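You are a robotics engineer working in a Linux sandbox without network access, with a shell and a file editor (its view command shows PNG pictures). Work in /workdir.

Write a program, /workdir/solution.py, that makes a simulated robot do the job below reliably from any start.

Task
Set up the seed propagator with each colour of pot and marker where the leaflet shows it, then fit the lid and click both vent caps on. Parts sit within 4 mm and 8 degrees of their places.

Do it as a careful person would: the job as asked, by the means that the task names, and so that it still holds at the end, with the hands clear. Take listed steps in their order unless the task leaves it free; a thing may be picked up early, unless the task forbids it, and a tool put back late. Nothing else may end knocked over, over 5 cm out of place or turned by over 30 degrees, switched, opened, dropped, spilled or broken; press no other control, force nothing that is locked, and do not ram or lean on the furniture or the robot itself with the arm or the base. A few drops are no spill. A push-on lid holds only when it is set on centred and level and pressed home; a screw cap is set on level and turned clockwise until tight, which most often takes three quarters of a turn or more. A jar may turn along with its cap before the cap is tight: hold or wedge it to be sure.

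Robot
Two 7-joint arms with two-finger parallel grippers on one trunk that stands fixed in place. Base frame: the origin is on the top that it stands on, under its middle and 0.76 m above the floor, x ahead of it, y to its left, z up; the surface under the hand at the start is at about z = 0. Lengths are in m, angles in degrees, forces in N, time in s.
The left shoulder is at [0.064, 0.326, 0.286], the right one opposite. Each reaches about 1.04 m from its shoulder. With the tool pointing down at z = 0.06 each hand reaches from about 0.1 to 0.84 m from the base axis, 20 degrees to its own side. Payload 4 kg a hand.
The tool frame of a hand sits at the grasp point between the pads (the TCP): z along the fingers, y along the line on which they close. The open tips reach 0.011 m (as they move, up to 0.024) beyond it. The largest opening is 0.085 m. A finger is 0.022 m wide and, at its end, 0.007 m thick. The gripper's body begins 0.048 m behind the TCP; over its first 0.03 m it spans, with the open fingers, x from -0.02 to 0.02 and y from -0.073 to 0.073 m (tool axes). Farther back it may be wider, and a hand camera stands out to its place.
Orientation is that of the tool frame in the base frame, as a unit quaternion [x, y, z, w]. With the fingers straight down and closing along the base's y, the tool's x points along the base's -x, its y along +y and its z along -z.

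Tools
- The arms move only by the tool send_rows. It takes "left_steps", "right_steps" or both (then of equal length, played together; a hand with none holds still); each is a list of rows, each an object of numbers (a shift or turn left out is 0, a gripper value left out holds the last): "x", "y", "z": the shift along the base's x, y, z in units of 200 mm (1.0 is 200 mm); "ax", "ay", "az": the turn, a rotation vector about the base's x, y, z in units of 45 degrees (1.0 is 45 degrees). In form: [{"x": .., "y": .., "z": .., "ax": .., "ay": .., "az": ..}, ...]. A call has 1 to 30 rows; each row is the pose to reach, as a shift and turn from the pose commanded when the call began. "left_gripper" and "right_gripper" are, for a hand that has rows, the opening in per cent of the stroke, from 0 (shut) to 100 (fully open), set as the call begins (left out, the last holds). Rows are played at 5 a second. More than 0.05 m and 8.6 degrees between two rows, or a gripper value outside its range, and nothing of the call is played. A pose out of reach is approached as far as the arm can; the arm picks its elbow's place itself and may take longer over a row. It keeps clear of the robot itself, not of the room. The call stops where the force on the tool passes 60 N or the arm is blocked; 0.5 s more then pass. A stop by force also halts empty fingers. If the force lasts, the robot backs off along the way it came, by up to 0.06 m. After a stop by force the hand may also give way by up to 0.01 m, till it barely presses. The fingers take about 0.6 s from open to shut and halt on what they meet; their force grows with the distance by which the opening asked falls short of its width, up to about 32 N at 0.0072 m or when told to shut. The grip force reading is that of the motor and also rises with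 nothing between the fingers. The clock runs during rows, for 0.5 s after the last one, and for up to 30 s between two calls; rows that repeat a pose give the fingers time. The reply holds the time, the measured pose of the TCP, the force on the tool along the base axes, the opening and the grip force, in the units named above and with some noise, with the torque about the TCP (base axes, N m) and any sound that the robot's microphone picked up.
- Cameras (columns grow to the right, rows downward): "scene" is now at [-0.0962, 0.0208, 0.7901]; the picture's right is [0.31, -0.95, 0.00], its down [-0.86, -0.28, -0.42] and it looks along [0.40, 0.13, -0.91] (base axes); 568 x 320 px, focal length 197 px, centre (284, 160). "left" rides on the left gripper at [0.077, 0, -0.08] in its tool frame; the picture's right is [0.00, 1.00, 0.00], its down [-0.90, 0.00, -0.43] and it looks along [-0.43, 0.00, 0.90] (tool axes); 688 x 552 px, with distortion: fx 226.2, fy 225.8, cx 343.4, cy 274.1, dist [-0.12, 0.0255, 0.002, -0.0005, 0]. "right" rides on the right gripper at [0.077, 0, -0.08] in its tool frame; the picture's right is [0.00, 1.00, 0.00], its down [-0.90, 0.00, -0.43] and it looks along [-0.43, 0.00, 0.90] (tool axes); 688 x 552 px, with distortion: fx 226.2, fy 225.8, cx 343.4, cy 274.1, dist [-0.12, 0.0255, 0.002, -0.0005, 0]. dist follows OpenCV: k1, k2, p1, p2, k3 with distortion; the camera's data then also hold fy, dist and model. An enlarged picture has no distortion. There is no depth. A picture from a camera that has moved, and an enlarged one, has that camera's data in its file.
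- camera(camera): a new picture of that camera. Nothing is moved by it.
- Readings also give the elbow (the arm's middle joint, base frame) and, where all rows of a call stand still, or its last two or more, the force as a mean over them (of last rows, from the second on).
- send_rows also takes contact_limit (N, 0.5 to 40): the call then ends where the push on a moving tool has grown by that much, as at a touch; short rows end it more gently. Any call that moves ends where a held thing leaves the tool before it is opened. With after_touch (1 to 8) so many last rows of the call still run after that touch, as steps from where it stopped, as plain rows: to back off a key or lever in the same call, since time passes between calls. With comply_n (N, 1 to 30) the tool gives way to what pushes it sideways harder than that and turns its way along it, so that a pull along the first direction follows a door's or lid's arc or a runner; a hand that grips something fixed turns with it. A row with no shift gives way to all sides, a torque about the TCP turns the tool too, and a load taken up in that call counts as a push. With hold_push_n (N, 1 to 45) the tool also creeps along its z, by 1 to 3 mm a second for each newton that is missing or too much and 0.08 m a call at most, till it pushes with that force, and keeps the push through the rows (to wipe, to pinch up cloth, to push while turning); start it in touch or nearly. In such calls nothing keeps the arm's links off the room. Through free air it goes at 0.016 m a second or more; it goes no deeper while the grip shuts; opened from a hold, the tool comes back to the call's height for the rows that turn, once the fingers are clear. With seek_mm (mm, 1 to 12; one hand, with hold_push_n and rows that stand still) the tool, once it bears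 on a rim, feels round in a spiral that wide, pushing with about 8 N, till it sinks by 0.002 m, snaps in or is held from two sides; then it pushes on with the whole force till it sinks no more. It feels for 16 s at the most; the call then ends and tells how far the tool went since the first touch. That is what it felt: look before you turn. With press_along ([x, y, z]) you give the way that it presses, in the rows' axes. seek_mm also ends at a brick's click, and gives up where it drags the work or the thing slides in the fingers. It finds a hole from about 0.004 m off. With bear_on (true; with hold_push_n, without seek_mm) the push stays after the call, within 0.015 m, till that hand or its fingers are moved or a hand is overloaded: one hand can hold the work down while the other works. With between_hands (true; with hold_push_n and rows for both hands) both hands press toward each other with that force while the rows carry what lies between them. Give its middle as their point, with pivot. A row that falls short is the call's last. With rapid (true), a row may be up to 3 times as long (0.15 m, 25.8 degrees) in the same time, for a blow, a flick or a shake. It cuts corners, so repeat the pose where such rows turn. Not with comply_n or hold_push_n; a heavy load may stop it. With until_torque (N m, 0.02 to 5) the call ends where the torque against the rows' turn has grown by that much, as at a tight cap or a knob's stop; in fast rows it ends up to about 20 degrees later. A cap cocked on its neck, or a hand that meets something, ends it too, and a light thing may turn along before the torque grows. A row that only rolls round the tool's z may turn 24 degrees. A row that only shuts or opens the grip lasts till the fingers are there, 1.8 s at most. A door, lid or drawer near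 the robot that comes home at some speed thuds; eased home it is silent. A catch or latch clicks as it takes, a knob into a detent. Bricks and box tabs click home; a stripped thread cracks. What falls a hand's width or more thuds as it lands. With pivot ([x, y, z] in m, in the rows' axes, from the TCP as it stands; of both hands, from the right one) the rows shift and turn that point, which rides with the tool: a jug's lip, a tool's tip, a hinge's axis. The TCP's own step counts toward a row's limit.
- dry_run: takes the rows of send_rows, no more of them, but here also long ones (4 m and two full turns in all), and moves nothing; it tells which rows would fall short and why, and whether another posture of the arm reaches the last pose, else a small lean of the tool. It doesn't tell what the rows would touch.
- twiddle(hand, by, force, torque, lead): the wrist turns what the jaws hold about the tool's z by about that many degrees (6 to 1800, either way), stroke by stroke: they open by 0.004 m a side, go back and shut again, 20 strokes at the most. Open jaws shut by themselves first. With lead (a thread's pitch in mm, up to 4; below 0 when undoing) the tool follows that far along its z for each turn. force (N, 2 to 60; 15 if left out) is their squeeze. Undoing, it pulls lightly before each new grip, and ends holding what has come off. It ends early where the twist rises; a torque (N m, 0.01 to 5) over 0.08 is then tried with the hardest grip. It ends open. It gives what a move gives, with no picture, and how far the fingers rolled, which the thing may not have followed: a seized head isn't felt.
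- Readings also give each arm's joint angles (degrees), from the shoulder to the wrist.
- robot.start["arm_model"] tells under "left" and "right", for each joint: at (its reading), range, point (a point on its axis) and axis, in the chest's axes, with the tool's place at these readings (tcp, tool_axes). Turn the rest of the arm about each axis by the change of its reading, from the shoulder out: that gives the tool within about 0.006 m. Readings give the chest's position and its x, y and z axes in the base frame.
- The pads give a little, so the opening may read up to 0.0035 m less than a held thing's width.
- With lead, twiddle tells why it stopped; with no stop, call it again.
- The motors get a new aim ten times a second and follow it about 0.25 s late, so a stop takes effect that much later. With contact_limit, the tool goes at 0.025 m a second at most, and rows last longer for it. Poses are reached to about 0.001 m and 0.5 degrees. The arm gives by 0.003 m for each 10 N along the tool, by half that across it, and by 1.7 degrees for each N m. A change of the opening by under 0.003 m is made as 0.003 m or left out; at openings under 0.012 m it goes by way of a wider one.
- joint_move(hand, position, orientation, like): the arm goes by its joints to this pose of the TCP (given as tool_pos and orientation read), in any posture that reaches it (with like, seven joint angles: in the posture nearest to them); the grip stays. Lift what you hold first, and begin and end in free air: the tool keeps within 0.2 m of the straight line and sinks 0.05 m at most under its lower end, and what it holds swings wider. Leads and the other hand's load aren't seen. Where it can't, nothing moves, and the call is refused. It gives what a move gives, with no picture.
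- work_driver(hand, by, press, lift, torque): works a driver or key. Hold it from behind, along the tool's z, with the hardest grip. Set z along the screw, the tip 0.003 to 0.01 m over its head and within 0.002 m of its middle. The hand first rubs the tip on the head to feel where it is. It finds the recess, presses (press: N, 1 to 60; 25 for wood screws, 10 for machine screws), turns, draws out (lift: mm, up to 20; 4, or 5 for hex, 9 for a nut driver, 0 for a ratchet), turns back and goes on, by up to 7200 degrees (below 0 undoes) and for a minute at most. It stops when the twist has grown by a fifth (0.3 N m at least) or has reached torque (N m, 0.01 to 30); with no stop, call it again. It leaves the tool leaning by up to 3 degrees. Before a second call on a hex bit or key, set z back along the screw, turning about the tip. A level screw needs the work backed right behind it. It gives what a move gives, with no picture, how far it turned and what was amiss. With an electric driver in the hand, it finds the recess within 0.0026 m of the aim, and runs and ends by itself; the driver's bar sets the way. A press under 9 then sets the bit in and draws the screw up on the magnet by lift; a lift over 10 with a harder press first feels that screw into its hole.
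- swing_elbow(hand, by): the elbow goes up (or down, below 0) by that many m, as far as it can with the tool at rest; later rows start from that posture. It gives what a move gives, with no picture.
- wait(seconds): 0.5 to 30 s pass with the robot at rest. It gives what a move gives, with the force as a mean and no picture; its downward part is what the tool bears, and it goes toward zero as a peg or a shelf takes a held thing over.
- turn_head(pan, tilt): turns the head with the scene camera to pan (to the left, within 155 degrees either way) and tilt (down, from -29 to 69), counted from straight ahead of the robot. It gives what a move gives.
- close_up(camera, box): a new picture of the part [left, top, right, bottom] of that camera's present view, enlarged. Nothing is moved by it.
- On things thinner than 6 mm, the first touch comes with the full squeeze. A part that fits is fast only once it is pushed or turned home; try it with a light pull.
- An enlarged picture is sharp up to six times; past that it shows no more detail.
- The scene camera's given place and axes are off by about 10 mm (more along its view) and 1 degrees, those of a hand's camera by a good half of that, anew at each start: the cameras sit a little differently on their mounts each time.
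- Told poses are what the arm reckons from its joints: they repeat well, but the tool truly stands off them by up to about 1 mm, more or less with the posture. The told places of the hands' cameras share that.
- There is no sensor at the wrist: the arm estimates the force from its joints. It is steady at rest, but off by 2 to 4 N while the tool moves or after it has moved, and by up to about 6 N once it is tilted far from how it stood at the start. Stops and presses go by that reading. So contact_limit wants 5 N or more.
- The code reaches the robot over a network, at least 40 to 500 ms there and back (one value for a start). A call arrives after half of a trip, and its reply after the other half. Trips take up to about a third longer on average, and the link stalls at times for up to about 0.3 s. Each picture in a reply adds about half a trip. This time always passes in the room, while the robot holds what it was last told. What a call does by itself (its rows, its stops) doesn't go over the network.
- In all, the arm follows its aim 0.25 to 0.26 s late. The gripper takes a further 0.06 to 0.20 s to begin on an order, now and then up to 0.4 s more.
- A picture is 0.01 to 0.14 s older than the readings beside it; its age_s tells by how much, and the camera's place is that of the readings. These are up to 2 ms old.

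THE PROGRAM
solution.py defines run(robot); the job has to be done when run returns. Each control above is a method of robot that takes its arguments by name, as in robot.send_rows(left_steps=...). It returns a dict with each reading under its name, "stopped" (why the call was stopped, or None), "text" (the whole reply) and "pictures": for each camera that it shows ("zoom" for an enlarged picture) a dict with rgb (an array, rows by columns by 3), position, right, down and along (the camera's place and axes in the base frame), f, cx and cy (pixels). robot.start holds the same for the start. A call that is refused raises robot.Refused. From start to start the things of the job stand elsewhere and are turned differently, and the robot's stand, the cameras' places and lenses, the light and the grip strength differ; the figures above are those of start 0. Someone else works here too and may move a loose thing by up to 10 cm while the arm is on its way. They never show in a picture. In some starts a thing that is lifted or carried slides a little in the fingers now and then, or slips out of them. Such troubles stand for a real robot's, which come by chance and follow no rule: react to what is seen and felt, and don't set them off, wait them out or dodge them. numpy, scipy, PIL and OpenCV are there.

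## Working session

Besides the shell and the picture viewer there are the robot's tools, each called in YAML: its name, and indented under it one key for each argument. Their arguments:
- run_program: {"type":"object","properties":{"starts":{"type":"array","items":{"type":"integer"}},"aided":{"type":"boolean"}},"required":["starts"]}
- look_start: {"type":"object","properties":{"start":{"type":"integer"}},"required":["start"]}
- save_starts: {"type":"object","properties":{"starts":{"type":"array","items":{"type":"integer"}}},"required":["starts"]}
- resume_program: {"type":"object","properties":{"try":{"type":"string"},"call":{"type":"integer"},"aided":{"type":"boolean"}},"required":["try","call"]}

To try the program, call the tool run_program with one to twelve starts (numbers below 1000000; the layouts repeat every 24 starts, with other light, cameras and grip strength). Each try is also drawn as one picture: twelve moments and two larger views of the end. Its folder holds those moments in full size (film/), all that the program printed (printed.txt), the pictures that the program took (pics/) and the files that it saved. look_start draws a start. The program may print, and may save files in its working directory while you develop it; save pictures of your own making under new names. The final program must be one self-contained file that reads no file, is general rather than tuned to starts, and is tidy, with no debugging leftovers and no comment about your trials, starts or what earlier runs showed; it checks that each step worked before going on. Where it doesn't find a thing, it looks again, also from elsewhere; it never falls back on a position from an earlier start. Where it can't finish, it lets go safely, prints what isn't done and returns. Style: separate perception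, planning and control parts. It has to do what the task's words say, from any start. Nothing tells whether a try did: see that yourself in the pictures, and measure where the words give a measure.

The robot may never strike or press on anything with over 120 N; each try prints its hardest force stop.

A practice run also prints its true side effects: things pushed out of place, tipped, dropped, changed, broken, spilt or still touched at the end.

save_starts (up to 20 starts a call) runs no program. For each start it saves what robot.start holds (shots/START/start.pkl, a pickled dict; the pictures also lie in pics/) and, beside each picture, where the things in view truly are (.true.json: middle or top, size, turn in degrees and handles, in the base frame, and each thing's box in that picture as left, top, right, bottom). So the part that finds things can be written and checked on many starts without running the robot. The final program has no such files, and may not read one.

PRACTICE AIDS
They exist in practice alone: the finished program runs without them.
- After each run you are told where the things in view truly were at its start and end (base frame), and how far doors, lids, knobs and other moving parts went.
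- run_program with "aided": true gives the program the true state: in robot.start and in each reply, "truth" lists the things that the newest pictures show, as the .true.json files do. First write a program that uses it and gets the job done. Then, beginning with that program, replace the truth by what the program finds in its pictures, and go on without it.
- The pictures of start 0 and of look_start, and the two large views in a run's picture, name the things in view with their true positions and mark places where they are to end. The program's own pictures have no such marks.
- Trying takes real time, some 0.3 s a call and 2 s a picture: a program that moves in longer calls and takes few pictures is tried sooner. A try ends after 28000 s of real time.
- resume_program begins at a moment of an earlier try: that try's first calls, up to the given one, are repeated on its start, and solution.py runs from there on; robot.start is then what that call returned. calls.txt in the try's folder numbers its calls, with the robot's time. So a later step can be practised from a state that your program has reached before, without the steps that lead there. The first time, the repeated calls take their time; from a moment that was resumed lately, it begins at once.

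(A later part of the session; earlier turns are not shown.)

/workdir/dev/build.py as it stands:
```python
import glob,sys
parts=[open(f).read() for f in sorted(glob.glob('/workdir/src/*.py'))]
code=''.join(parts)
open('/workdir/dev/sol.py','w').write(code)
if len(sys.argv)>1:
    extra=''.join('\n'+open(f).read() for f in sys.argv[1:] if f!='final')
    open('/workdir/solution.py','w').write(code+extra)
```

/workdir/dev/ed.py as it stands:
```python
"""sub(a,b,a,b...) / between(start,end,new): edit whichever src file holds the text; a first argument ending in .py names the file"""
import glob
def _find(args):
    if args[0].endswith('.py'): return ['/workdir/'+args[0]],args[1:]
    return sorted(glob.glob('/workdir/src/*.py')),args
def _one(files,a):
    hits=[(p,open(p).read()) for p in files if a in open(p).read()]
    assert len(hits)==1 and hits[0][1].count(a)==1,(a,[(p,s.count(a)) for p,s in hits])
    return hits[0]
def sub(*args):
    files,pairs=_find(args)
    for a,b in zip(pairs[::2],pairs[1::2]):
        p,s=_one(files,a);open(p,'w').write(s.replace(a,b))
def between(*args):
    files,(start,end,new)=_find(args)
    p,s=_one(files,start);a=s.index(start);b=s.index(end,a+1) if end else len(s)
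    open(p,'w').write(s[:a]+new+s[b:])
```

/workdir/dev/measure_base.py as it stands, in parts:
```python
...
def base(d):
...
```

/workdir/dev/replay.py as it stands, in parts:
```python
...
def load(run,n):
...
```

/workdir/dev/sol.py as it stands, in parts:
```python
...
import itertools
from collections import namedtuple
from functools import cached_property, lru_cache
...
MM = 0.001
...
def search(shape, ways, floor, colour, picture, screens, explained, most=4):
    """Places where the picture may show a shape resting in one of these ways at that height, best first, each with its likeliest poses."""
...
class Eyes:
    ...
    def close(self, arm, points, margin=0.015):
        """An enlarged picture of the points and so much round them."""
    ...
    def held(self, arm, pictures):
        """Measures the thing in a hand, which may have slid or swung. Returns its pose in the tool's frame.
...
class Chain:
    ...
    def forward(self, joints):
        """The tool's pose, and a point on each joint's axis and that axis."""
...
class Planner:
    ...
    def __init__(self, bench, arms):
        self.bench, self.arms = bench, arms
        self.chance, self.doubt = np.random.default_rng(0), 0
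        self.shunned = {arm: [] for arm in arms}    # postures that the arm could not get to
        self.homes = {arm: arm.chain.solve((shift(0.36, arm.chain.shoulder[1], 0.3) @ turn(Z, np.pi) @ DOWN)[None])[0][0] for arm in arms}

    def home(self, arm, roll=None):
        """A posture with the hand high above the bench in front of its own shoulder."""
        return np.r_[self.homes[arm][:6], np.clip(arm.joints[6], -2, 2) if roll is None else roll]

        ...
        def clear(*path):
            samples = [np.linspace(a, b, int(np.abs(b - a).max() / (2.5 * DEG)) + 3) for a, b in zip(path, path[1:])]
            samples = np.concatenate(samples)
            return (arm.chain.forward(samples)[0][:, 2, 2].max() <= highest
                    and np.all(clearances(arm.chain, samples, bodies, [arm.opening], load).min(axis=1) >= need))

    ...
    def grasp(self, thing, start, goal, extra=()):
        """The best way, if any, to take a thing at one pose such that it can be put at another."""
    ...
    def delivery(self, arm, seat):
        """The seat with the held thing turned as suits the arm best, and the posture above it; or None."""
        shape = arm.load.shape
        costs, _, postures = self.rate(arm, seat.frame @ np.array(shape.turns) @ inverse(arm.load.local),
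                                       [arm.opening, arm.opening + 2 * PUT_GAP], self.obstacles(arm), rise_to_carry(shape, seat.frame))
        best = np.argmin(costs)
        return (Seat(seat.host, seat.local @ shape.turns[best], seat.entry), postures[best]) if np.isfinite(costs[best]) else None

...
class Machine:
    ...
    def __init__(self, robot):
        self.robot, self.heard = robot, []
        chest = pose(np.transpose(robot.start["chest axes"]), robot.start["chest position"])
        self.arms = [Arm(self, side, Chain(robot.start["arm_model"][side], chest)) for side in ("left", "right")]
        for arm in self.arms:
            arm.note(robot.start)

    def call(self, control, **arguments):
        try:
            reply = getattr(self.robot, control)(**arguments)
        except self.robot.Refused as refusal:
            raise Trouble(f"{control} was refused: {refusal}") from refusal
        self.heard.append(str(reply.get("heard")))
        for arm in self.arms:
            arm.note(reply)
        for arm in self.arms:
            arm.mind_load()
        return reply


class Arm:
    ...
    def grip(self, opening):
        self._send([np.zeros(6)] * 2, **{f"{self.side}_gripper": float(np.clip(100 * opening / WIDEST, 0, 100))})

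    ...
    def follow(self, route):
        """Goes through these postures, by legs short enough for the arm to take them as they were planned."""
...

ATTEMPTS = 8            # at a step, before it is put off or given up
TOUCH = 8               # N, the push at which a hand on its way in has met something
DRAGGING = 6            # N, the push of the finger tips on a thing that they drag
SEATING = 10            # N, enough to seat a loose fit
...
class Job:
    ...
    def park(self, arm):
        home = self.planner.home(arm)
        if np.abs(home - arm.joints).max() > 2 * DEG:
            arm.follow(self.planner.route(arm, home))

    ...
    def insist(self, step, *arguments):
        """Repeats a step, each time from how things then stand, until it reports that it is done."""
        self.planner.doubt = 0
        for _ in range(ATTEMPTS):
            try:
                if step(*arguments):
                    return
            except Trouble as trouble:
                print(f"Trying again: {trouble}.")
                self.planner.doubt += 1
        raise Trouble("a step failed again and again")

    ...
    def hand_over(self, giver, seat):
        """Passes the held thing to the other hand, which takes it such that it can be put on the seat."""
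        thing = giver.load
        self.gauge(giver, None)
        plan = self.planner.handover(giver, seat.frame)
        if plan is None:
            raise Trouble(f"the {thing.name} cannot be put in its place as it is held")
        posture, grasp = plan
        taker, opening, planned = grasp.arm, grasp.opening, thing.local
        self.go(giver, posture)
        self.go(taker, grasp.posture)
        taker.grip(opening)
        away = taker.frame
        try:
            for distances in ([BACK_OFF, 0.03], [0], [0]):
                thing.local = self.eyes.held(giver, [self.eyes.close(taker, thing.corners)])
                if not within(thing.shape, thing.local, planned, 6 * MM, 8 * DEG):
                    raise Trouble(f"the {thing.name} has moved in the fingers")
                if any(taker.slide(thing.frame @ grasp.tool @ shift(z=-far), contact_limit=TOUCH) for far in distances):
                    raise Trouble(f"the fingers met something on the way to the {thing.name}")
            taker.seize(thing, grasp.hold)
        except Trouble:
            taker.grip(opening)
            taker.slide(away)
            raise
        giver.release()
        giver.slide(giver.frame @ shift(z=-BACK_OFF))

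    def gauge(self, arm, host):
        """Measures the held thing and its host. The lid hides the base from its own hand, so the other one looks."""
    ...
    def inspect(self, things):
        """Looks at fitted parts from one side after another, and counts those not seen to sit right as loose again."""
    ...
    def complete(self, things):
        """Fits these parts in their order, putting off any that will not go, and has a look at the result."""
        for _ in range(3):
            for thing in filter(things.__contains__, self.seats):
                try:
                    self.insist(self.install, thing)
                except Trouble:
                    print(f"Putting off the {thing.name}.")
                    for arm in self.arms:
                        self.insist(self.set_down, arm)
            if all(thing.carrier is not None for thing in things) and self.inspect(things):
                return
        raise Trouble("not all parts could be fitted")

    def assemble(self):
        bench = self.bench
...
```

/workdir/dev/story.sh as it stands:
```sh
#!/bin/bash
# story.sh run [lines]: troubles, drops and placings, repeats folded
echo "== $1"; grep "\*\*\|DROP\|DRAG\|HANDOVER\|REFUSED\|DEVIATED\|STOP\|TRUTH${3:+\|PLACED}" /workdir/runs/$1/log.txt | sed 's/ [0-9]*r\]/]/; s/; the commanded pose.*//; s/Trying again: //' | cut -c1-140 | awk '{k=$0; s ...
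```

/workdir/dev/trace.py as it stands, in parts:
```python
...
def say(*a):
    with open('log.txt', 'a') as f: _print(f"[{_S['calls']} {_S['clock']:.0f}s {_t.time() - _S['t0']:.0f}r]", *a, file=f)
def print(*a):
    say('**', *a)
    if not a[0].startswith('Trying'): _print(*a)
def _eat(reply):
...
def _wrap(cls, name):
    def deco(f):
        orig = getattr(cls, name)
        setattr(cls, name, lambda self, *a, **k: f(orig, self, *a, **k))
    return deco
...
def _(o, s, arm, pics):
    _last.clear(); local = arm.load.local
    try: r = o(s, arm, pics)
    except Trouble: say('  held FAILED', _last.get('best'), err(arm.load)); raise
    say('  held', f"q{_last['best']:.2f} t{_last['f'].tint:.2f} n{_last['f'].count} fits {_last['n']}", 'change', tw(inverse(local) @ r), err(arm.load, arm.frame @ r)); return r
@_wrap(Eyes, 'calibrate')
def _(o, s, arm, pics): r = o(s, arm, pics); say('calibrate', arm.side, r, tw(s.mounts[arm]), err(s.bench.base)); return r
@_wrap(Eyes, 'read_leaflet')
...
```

```bash
cd /workdir/dev; python3 - <<'EOF'
from ed import *
sub('''        self.planner.doubt = 0
        for _ in range(ATTEMPTS):
            try:
                if step(*arguments):
                    return
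            except Trouble as trouble:
                print(f"Trying again: {trouble}.")
                self.planner.doubt += 1
''','''        for attempt in range(ATTEMPTS):
            self.planner.doubt = attempt
            try:
                if step(*arguments):
                    return
            except Trouble as trouble:
                print(f"Trouble: {trouble}.")
                if self.machine.clock > PATIENCE:
                    break
''','''ATTEMPTS = 8            # at a step, before it is put off or given up
''','''ATTEMPTS = 8            # at a step, before it is put off or given up
PATIENCE = 5400         # s, after which nothing is tried a second time
''','''        self.robot, self.heard = robot, []
''','''        self.robot, self.heard, self.clock = robot, [], robot.start["clock"]
''','''        self.heard.append(str(reply.get("heard")))
''','''        self.clock = reply.get("clock", self.clock)
        self.heard.append(str(reply.get("heard")))
''','''        for _ in range(3):
            for thing in filter(things.__contains__, self.seats):
                try:
''','''        for _ in range(ATTEMPTS):
            for thing in filter(things.__contains__, self.seats):
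                self.planner.shunned.clear()
                try:
''','''self.inspect(things):
                return
''','''self.inspect(things):
                return
            if self.machine.clock > PATIENCE:
                break
''','''self.shunned = {arm: [] for arm in arms}    # postures that the arm could not get to''','''self.shunned = defaultdict(list)    # for each arm, the postures in which something went wrong''',
'from collections import namedtuple','from collections import defaultdict, namedtuple',
'''        except Trouble:
            arm.grip(opening)
''','''        except Trouble:
            self.planner.shunned[arm].append(grasp.posture)
            arm.grip(opening)
''','''        self.gauge(giver, None)
''','''        picture = self.eyes.close(giver, thing.corners)
        with contextlib.suppress(Trouble):
            thing.local = self.eyes.held(giver, [picture])
''')
sub('dev/trace.py',"startswith('Trying')","startswith('Trouble')")
EOF
sed -i 's/Trying again: /Trouble: /' story.sh; grep -n clock fake.py
cat > x7.py <<'EOF'


# ---- dev: fault injection, lets the lid and one marker fall
LIMIT = 2400
_D = dict(rng=None, left=None)
@_wrap(Job, 'line_up')
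def _(o, s, arm, seat):
    if _D['rng'] is None:
        _D['rng'] = np.random.default_rng(int(abs(s.machine.robot.start['left_tool_pos'][0]) * 1e4 + s.machine.robot.start['pictures']['left']['rgb'].sum()))
        _D['left'] = {_D['rng'].choice(list(s.bench.markers.values())).name, 'lid'}
    thing = arm.load
    if thing.name in _D['left'] and seat.host is not None:
        plan = s.planner.delivery(arm, seat)
        if plan:
            _D['left'].discard(thing.name)
            for other in s.arms:
                if other is not arm: s.park(other)
            route = [arm.joints] + s.planner.route(arm, plan[1]); u = _D["rng"].uniform(0, len(route) - 1); i = int(u)
            arm.follow(route[1:i + 1] + [route[i] + (u - i) * (route[i + 1] - route[i])])
            say('  DROP', thing.name, thing.middle / MM, f'{u:.2f}', 'base', s.bench.base.middle / MM)
            w = arm.hold.width; arm.grip(w + 10 * MM); arm.grip(w - 12 * MM)
    return o(s, arm, seat)
EOF
cd ..; python3 dev/build.py dev/trace.py dev/x7.py; python3 -c "
import pickle;print(pickle.load(open('shots/0/start.pkl','rb')).keys())"; cat dev/t_base.py | head -5; ls dev
```

```text
dict_keys(['stopped', 'text', 'clock', 'left_tool_pos', 'left_orientation', 'left_ft_force', 'left_moment', 'left_grip_width', 'left_finger_force', 'left_joint angles', 'left_elbow', 'right_tool_pos', 'right_orientation', 'right_ft_force', 'right_moment', 'right_grip_width', 'right_finger_force', 'right_joint angles', 'right_elbow', 'chest position', 'chest axes', 'head pan, tilt', 'pictures', 'arm_model'])
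"""markers flat on the base's floor: what has to go before they can be taken?"""
import sys;sys.path.insert(0,'/workdir/dev')
from t_drop import *
import collections
def incase(i):
build.py
bundle.py
ed.py
fake.py
layouts.py
lib0.py
logs.sh
m2.py
m3.py
margins.py
measure_base.py
pics.py
replay.py
sheet.py
show.py
sol.py
story.sh
t_askew.py
t_base.py
t_col.py
t_drag.py
t_drop.py
t_fit.py
t_flip.py
t_held.py
t_plan.py
t_q.py
t_search.py
t_wide.py
trace.py
tune.py
viz.py
w.py
where.py
why.py
x1.py
x2.py
x3.py
x4.py
x5.py
x6.py
x7.py
```

```bash
cd /workdir/dev; cat fake.py | head -70; cat t_plan.py | head -40
```

```text
"""offline helpers: a start's robot stub and truth -> bench"""
import pickle,json,numpy as np
from sol import *
class Stub:
    class Refused(Exception): pass
    def __init__(s,n): s.start=pickle.load(open(f'/workdir/shots/{n}/start.pkl','rb'))
def truths(n):
    th={}
    for c in ['scene','left','right']:
        for t in json.load(open(f'/workdir/shots/{n}/pics/000_{c}.true.json'))['things']: th[(t['name'],tuple(t['centre']))]=t
    return list(th.values())
MK=dict(kale='blue',pea='red',lettuce='yellow',leek='white')
def thing_of(bench,t,used=()):
    n=t['name']
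    if n.endswith('seed pot'): return bench.pots[n.split()[0]]
    if 'marker' in n: return bench.markers[MK[n.split()[0]]]
    if n=='vent cap': return [c for c in bench.caps if c not in used][0]
    if n=='propagator base': return bench.base
    if n=='propagator lid': return bench.lid
    if n=='leaflet': return bench.leaflet
    if n=='seed pot board': return bench.boards[0]
    if n=='lid board': return bench.boards[1]
def true_frame(th,t):
    c=np.array(t['centre']);R=turn(Z,t['yaw']*DEG)
    if th.shape is LEAFLET: R=R@turn(X,-36*DEG)
    elif t.get('tilt'): R=R@turn(Y,t['tilt']*DEG)
    if th.shape is BOARD: c[2]=0.005
    return shift(*c)@R@shift(*-th.shape.middle)
def seed(bench,ts):
    used=[]
    for t in ts:
        th=thing_of(bench,t,used)
        if th is not None: used.append(th);th.frame=true_frame(th,t)
from fake import *
import time,sys
np.set_printoptions(precision=0,suppress=True,linewidth=200)
def setq(a,q): a.joints=q;a.tool=a.chain.forward(q[None])[0][0]
for n in map(int,sys.argv[1:]):
    m=Machine(Stub(n));b=Bench();ts=truths(n);seed(b,ts);P=Planner(b,m.arms)
    by=b.base.frame[1,3]
    y0=[t['centre'][1] for t in ts if t['name'].startswith('kale')][0]-0.408
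    b.left_end=0.653+y0;b.right_end=-0.655+y0
    if b.leaflet.frame is None: b.leaflet.frame=shift(.46,by,0)@turn(Z,-90*DEG)@turn(X,-36*DEG)
    t0=time.time();out=[]
    for a in m.arms:
        try: r=P.route(a,P.home(a,np.clip(a.joints[6],-2,2)));setq(a,r[-1]);out.append(f'home{len(r)}')
        except Trouble as e: out.append(str(e))
    goals=[(b.pots[c],shift(*RINGS[i],FLOOR)) for i,c in enumerate(('yellow','blue','white','red'))]+[(b.markers[c],shift(*SLOTS[i],FLOOR)) for i,c in enumerate(('yellow','blue','white','red'))]+[(b.lid,shift(z=FLOOR))]+[(c,shift(*NECKS[i],FLOOR+LID_TOP)) for i,c in enumerate(b.caps)]
    for th,g in goals:
        g=b.base.frame@g
        if th.frame is None: out.append('?');continue
        G=P.grasp(th,g)
        out.append(f"{th.name[0]}:{G.arm.side[0].upper()}{G.hold.lean/DEG:.0f}/{G.cost:.0f}" if G else th.name+' NONE')
        th.frame=g
    print(n,' '.join(out),round(time.time()-t0),'s')
```

```bash
cd /workdir/dev; sed -n 1,30p t_drop.py; cat > t_plan.py <<'EOF'
"""t_plan.py run... : from the state after the survey, the grasp costs for all parts"""
import sys;sys.path.insert(0,'/workdir/dev')
from replay import *
import re
for run in sys.argv[1:]:
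    n=[int(m[1]) for l in open(f'/workdir/runs/{run}/log.txt') if (m:=re.search(r'^\[(\d+) .*leaflet \[',l))][-1]
    j,a,p=load(run,n);b=j.bench;b.unsafe_below=.075;P=j.planner
    for a in j.arms: a.joints=P.home(a);a.frame=a.chain.forward(a.joints[None])[0][0]
    seats=b.seats(*[('yellow','blue','white','red')]*2);out=[]
    for th,seat in seats.items():
        G=P.grasp(th,th.frame,seat.frame)
        out.append(f"{G.cost:.0f}/{(G.opening-G.hold.width)/2/MM:.0f}" if G else th.name+' NONE')
        th.frame=seat.frame
    print(run,int(run.split('start')[1])%24,' '.join(out),flush=True)
EOF
R=$(ls ../runs | grep "^016\|^021"); (python3 t_plan.py $(echo "$R" | head -12) > /tmp/o1.txt & python3 t_plan.py $(echo "$R" | tail -12) >/tmp/o2.txt; wait; cat /tmp/o1.txt /tmp/o2.txt)
```

```text
"""random lying poses: can the planner bring the thing home?"""
import sys;sys.path.insert(0,'/workdir/dev')
from replay import *
import time
from multiprocessing import Pool
C=['yellow','blue','white','red']
def setup(k):
    j=Job(fake.Stub(k));b=j.bench;ts=fake.truths(k);fake.seed(b,ts);b.unsafe_below=.075
    for t in b.things: t.lost=t.frame is None
    if b.leaflet.frame is not None:
        t=[t for t in ts if t['name']=='leaflet'][0];j.truth={'leaflet':t};b.leaflet.frame=true_frames(j,b.leaflet)[0]
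    else: b.leaflet.frame=shift(.5,.1,0)@turn(Z,-90*DEG)@turn(X,-27*DEG)
    dr={'fennel':0,'marigold':.143,'cosmos':.286,'sorrel':-.143}
    y0=[t['centre'][1]-dr[t['name'].split()[0]]-.098 for t in ts if 'drawer' in t['name']]
    left=.595+(y0[0] if y0 else 0);b.ends=(left-BENCH_LENGTH,left)
    for a in j.arms: a.joints=j.planner.home(a,0);a.frame=a.chain.forward(a.joints[None])[0][0]
    return j,b,b.seats(C,C)
def case(kind,i):
    rng=np.random.default_rng(i);j,b,seats=setup(i%24)
    if any(t.frame is None for t in b.parts+[b.base]): return None
    order=list(seats);idx=dict(pot=rng.integers(4),marker=4+rng.integers(4),cap=9+rng.integers(2))[kind];th=order[idx]
    for t in order[:idx]: t.frame=seats[t].frame
    a,g=th.middle,seats[th].frame[:3,3]
    for _ in range(300):
        p=a+(g-a)*rng.uniform(0,1)+rng.normal(size=3)*dict(pot=.08,marker=.03,cap=.07)[kind]
        R=turn(Z,rng.uniform(0,7))@dict(pot=turn(Y,83*DEG),marker=turn(X,90*DEG),cap=turn(X,np.pi))[kind]
        on=any(bd.frame is not None and bd.body().distance(np.array([[p[0],p[1],.005]]))[0]<0 for bd in b.boards)
        z=FLOOR+.0005 if b.base.body().distance(np.array([[p[0],p[1],.005]]))[0]<0 else .01*on
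        if kind=='cap' and b.lid.body().distance(np.array([[p[0],p[1],.05]]))[0]<0: z=b.lid.frame[2,3]+LID_TOP+.0005
        T=shift(p[0],p[1],z)@th.shape.resting(R);S=move(T,np.concatenate([s.surface(.004) for s in th.shape.hull]))
016_start151 7 7/7 28/7 49/7 29/7 49/7 31/7 4/7 4/7 23/7 67/7 132/7
016_start152 8 127/7 43/7 65/7 12/7 38/7 33/7 7/7 4/7 22/7 52/7 50/7
016_start153 9 5/7 35/7 66/7 26/7 33/7 33/7 18/7 5/7 4/7 64/7 63/7
016_start155 11 12/7 68/7 36/7 17/7 39/7 32/7 4/7 4/7 11/7 50/7 67/7
016_start158 14 27/7 43/7 44/7 6/7 48/7 37/7 4/7 3/7 23/7 67/7 49/7
016_start160 16 12/7 55/7 47/7 14/7 33/7 35/7 17/7 4/7 5/7 155/7 521/7
016_start162 18 27/7 70/7 50/7 35/7 38/7 32/7 4/7 4/7 40/7 108/7 51/7
016_start163 19 34/7 6/7 7/7 9/7 43/7 35/7 4/7 4/7 39/7 55/7 vent cap 2 NONE
016_start164 20 27/7 48/7 14/7 6/7 48/7 34/7 4/7 3/7 41/7 50/7 88/7
016_start165 21 23/7 61/7 38/7 27/7 41/7 37/7 9/7 5/7 17/7 67/7 67/7
016_start166 22 10/7 56/7 47/7 34/7 36/7 35/7 4/7 8/7 23/7 85/7 77/7
016_start167 23 28/7 47/7 57/7 27/7 44/7 53/7 6/7 52/7 22/7 64/7 51/7
021_start168 0 5/7 88/7 61/7 12/7 41/7 35/7 6/7 4/7 23/7 84/7 58/7
021_start169 1 9/7 41/7 15/7 6/7 42/7 35/7 4/7 3/7 24/7 66/7 91/7
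021_start170 2 5/7 51/7 30/7 26/7 34/7 33/7 9/7 5/7 10/7 731/7 107/7
021_start171 3 25/7 53/7 5/7 19/7 42/7 32/7 4/7 4/7 38/7 50/7 vent cap 2 NONE
021_start172 4 27/7 93/7 66/7 10/7 42/7 31/7 4/7 4/7 30/7 50/7 50/7
021_start173 5 114/7 57/7 38/7 13/7 38/7 56/7 70/7 4/7 6/7 66/7 64/7
021_start174 6 30/7 65/7 7/7 6/7 49/7 35/7 4/7 6/7 22/7 71/7 67/7
021_start175 7 7/7 63/7 50/7 29/7 40/7 33/7 4/7 4/7 23/7 67/7 135/7
021_start176 8 124/7 43/7 65/7 12/7 37/7 33/7 7/7 4/7 22/7 49/7 52/7
021_start178 10 31/7 76/7 97/7 19/7 38/7 32/7 4/7 4/7 20/7 50/7 vent cap 2 NONE
021_start180 12 31/7 19/7 29/7 6/7 42/7 39/7 6/7 11/7 21/7 65/7 123/7
021_start181 13 11/7 27/7 132/7 15/7 40/7 31/7 4/7 4/7 24/7 96/7 75/7
```

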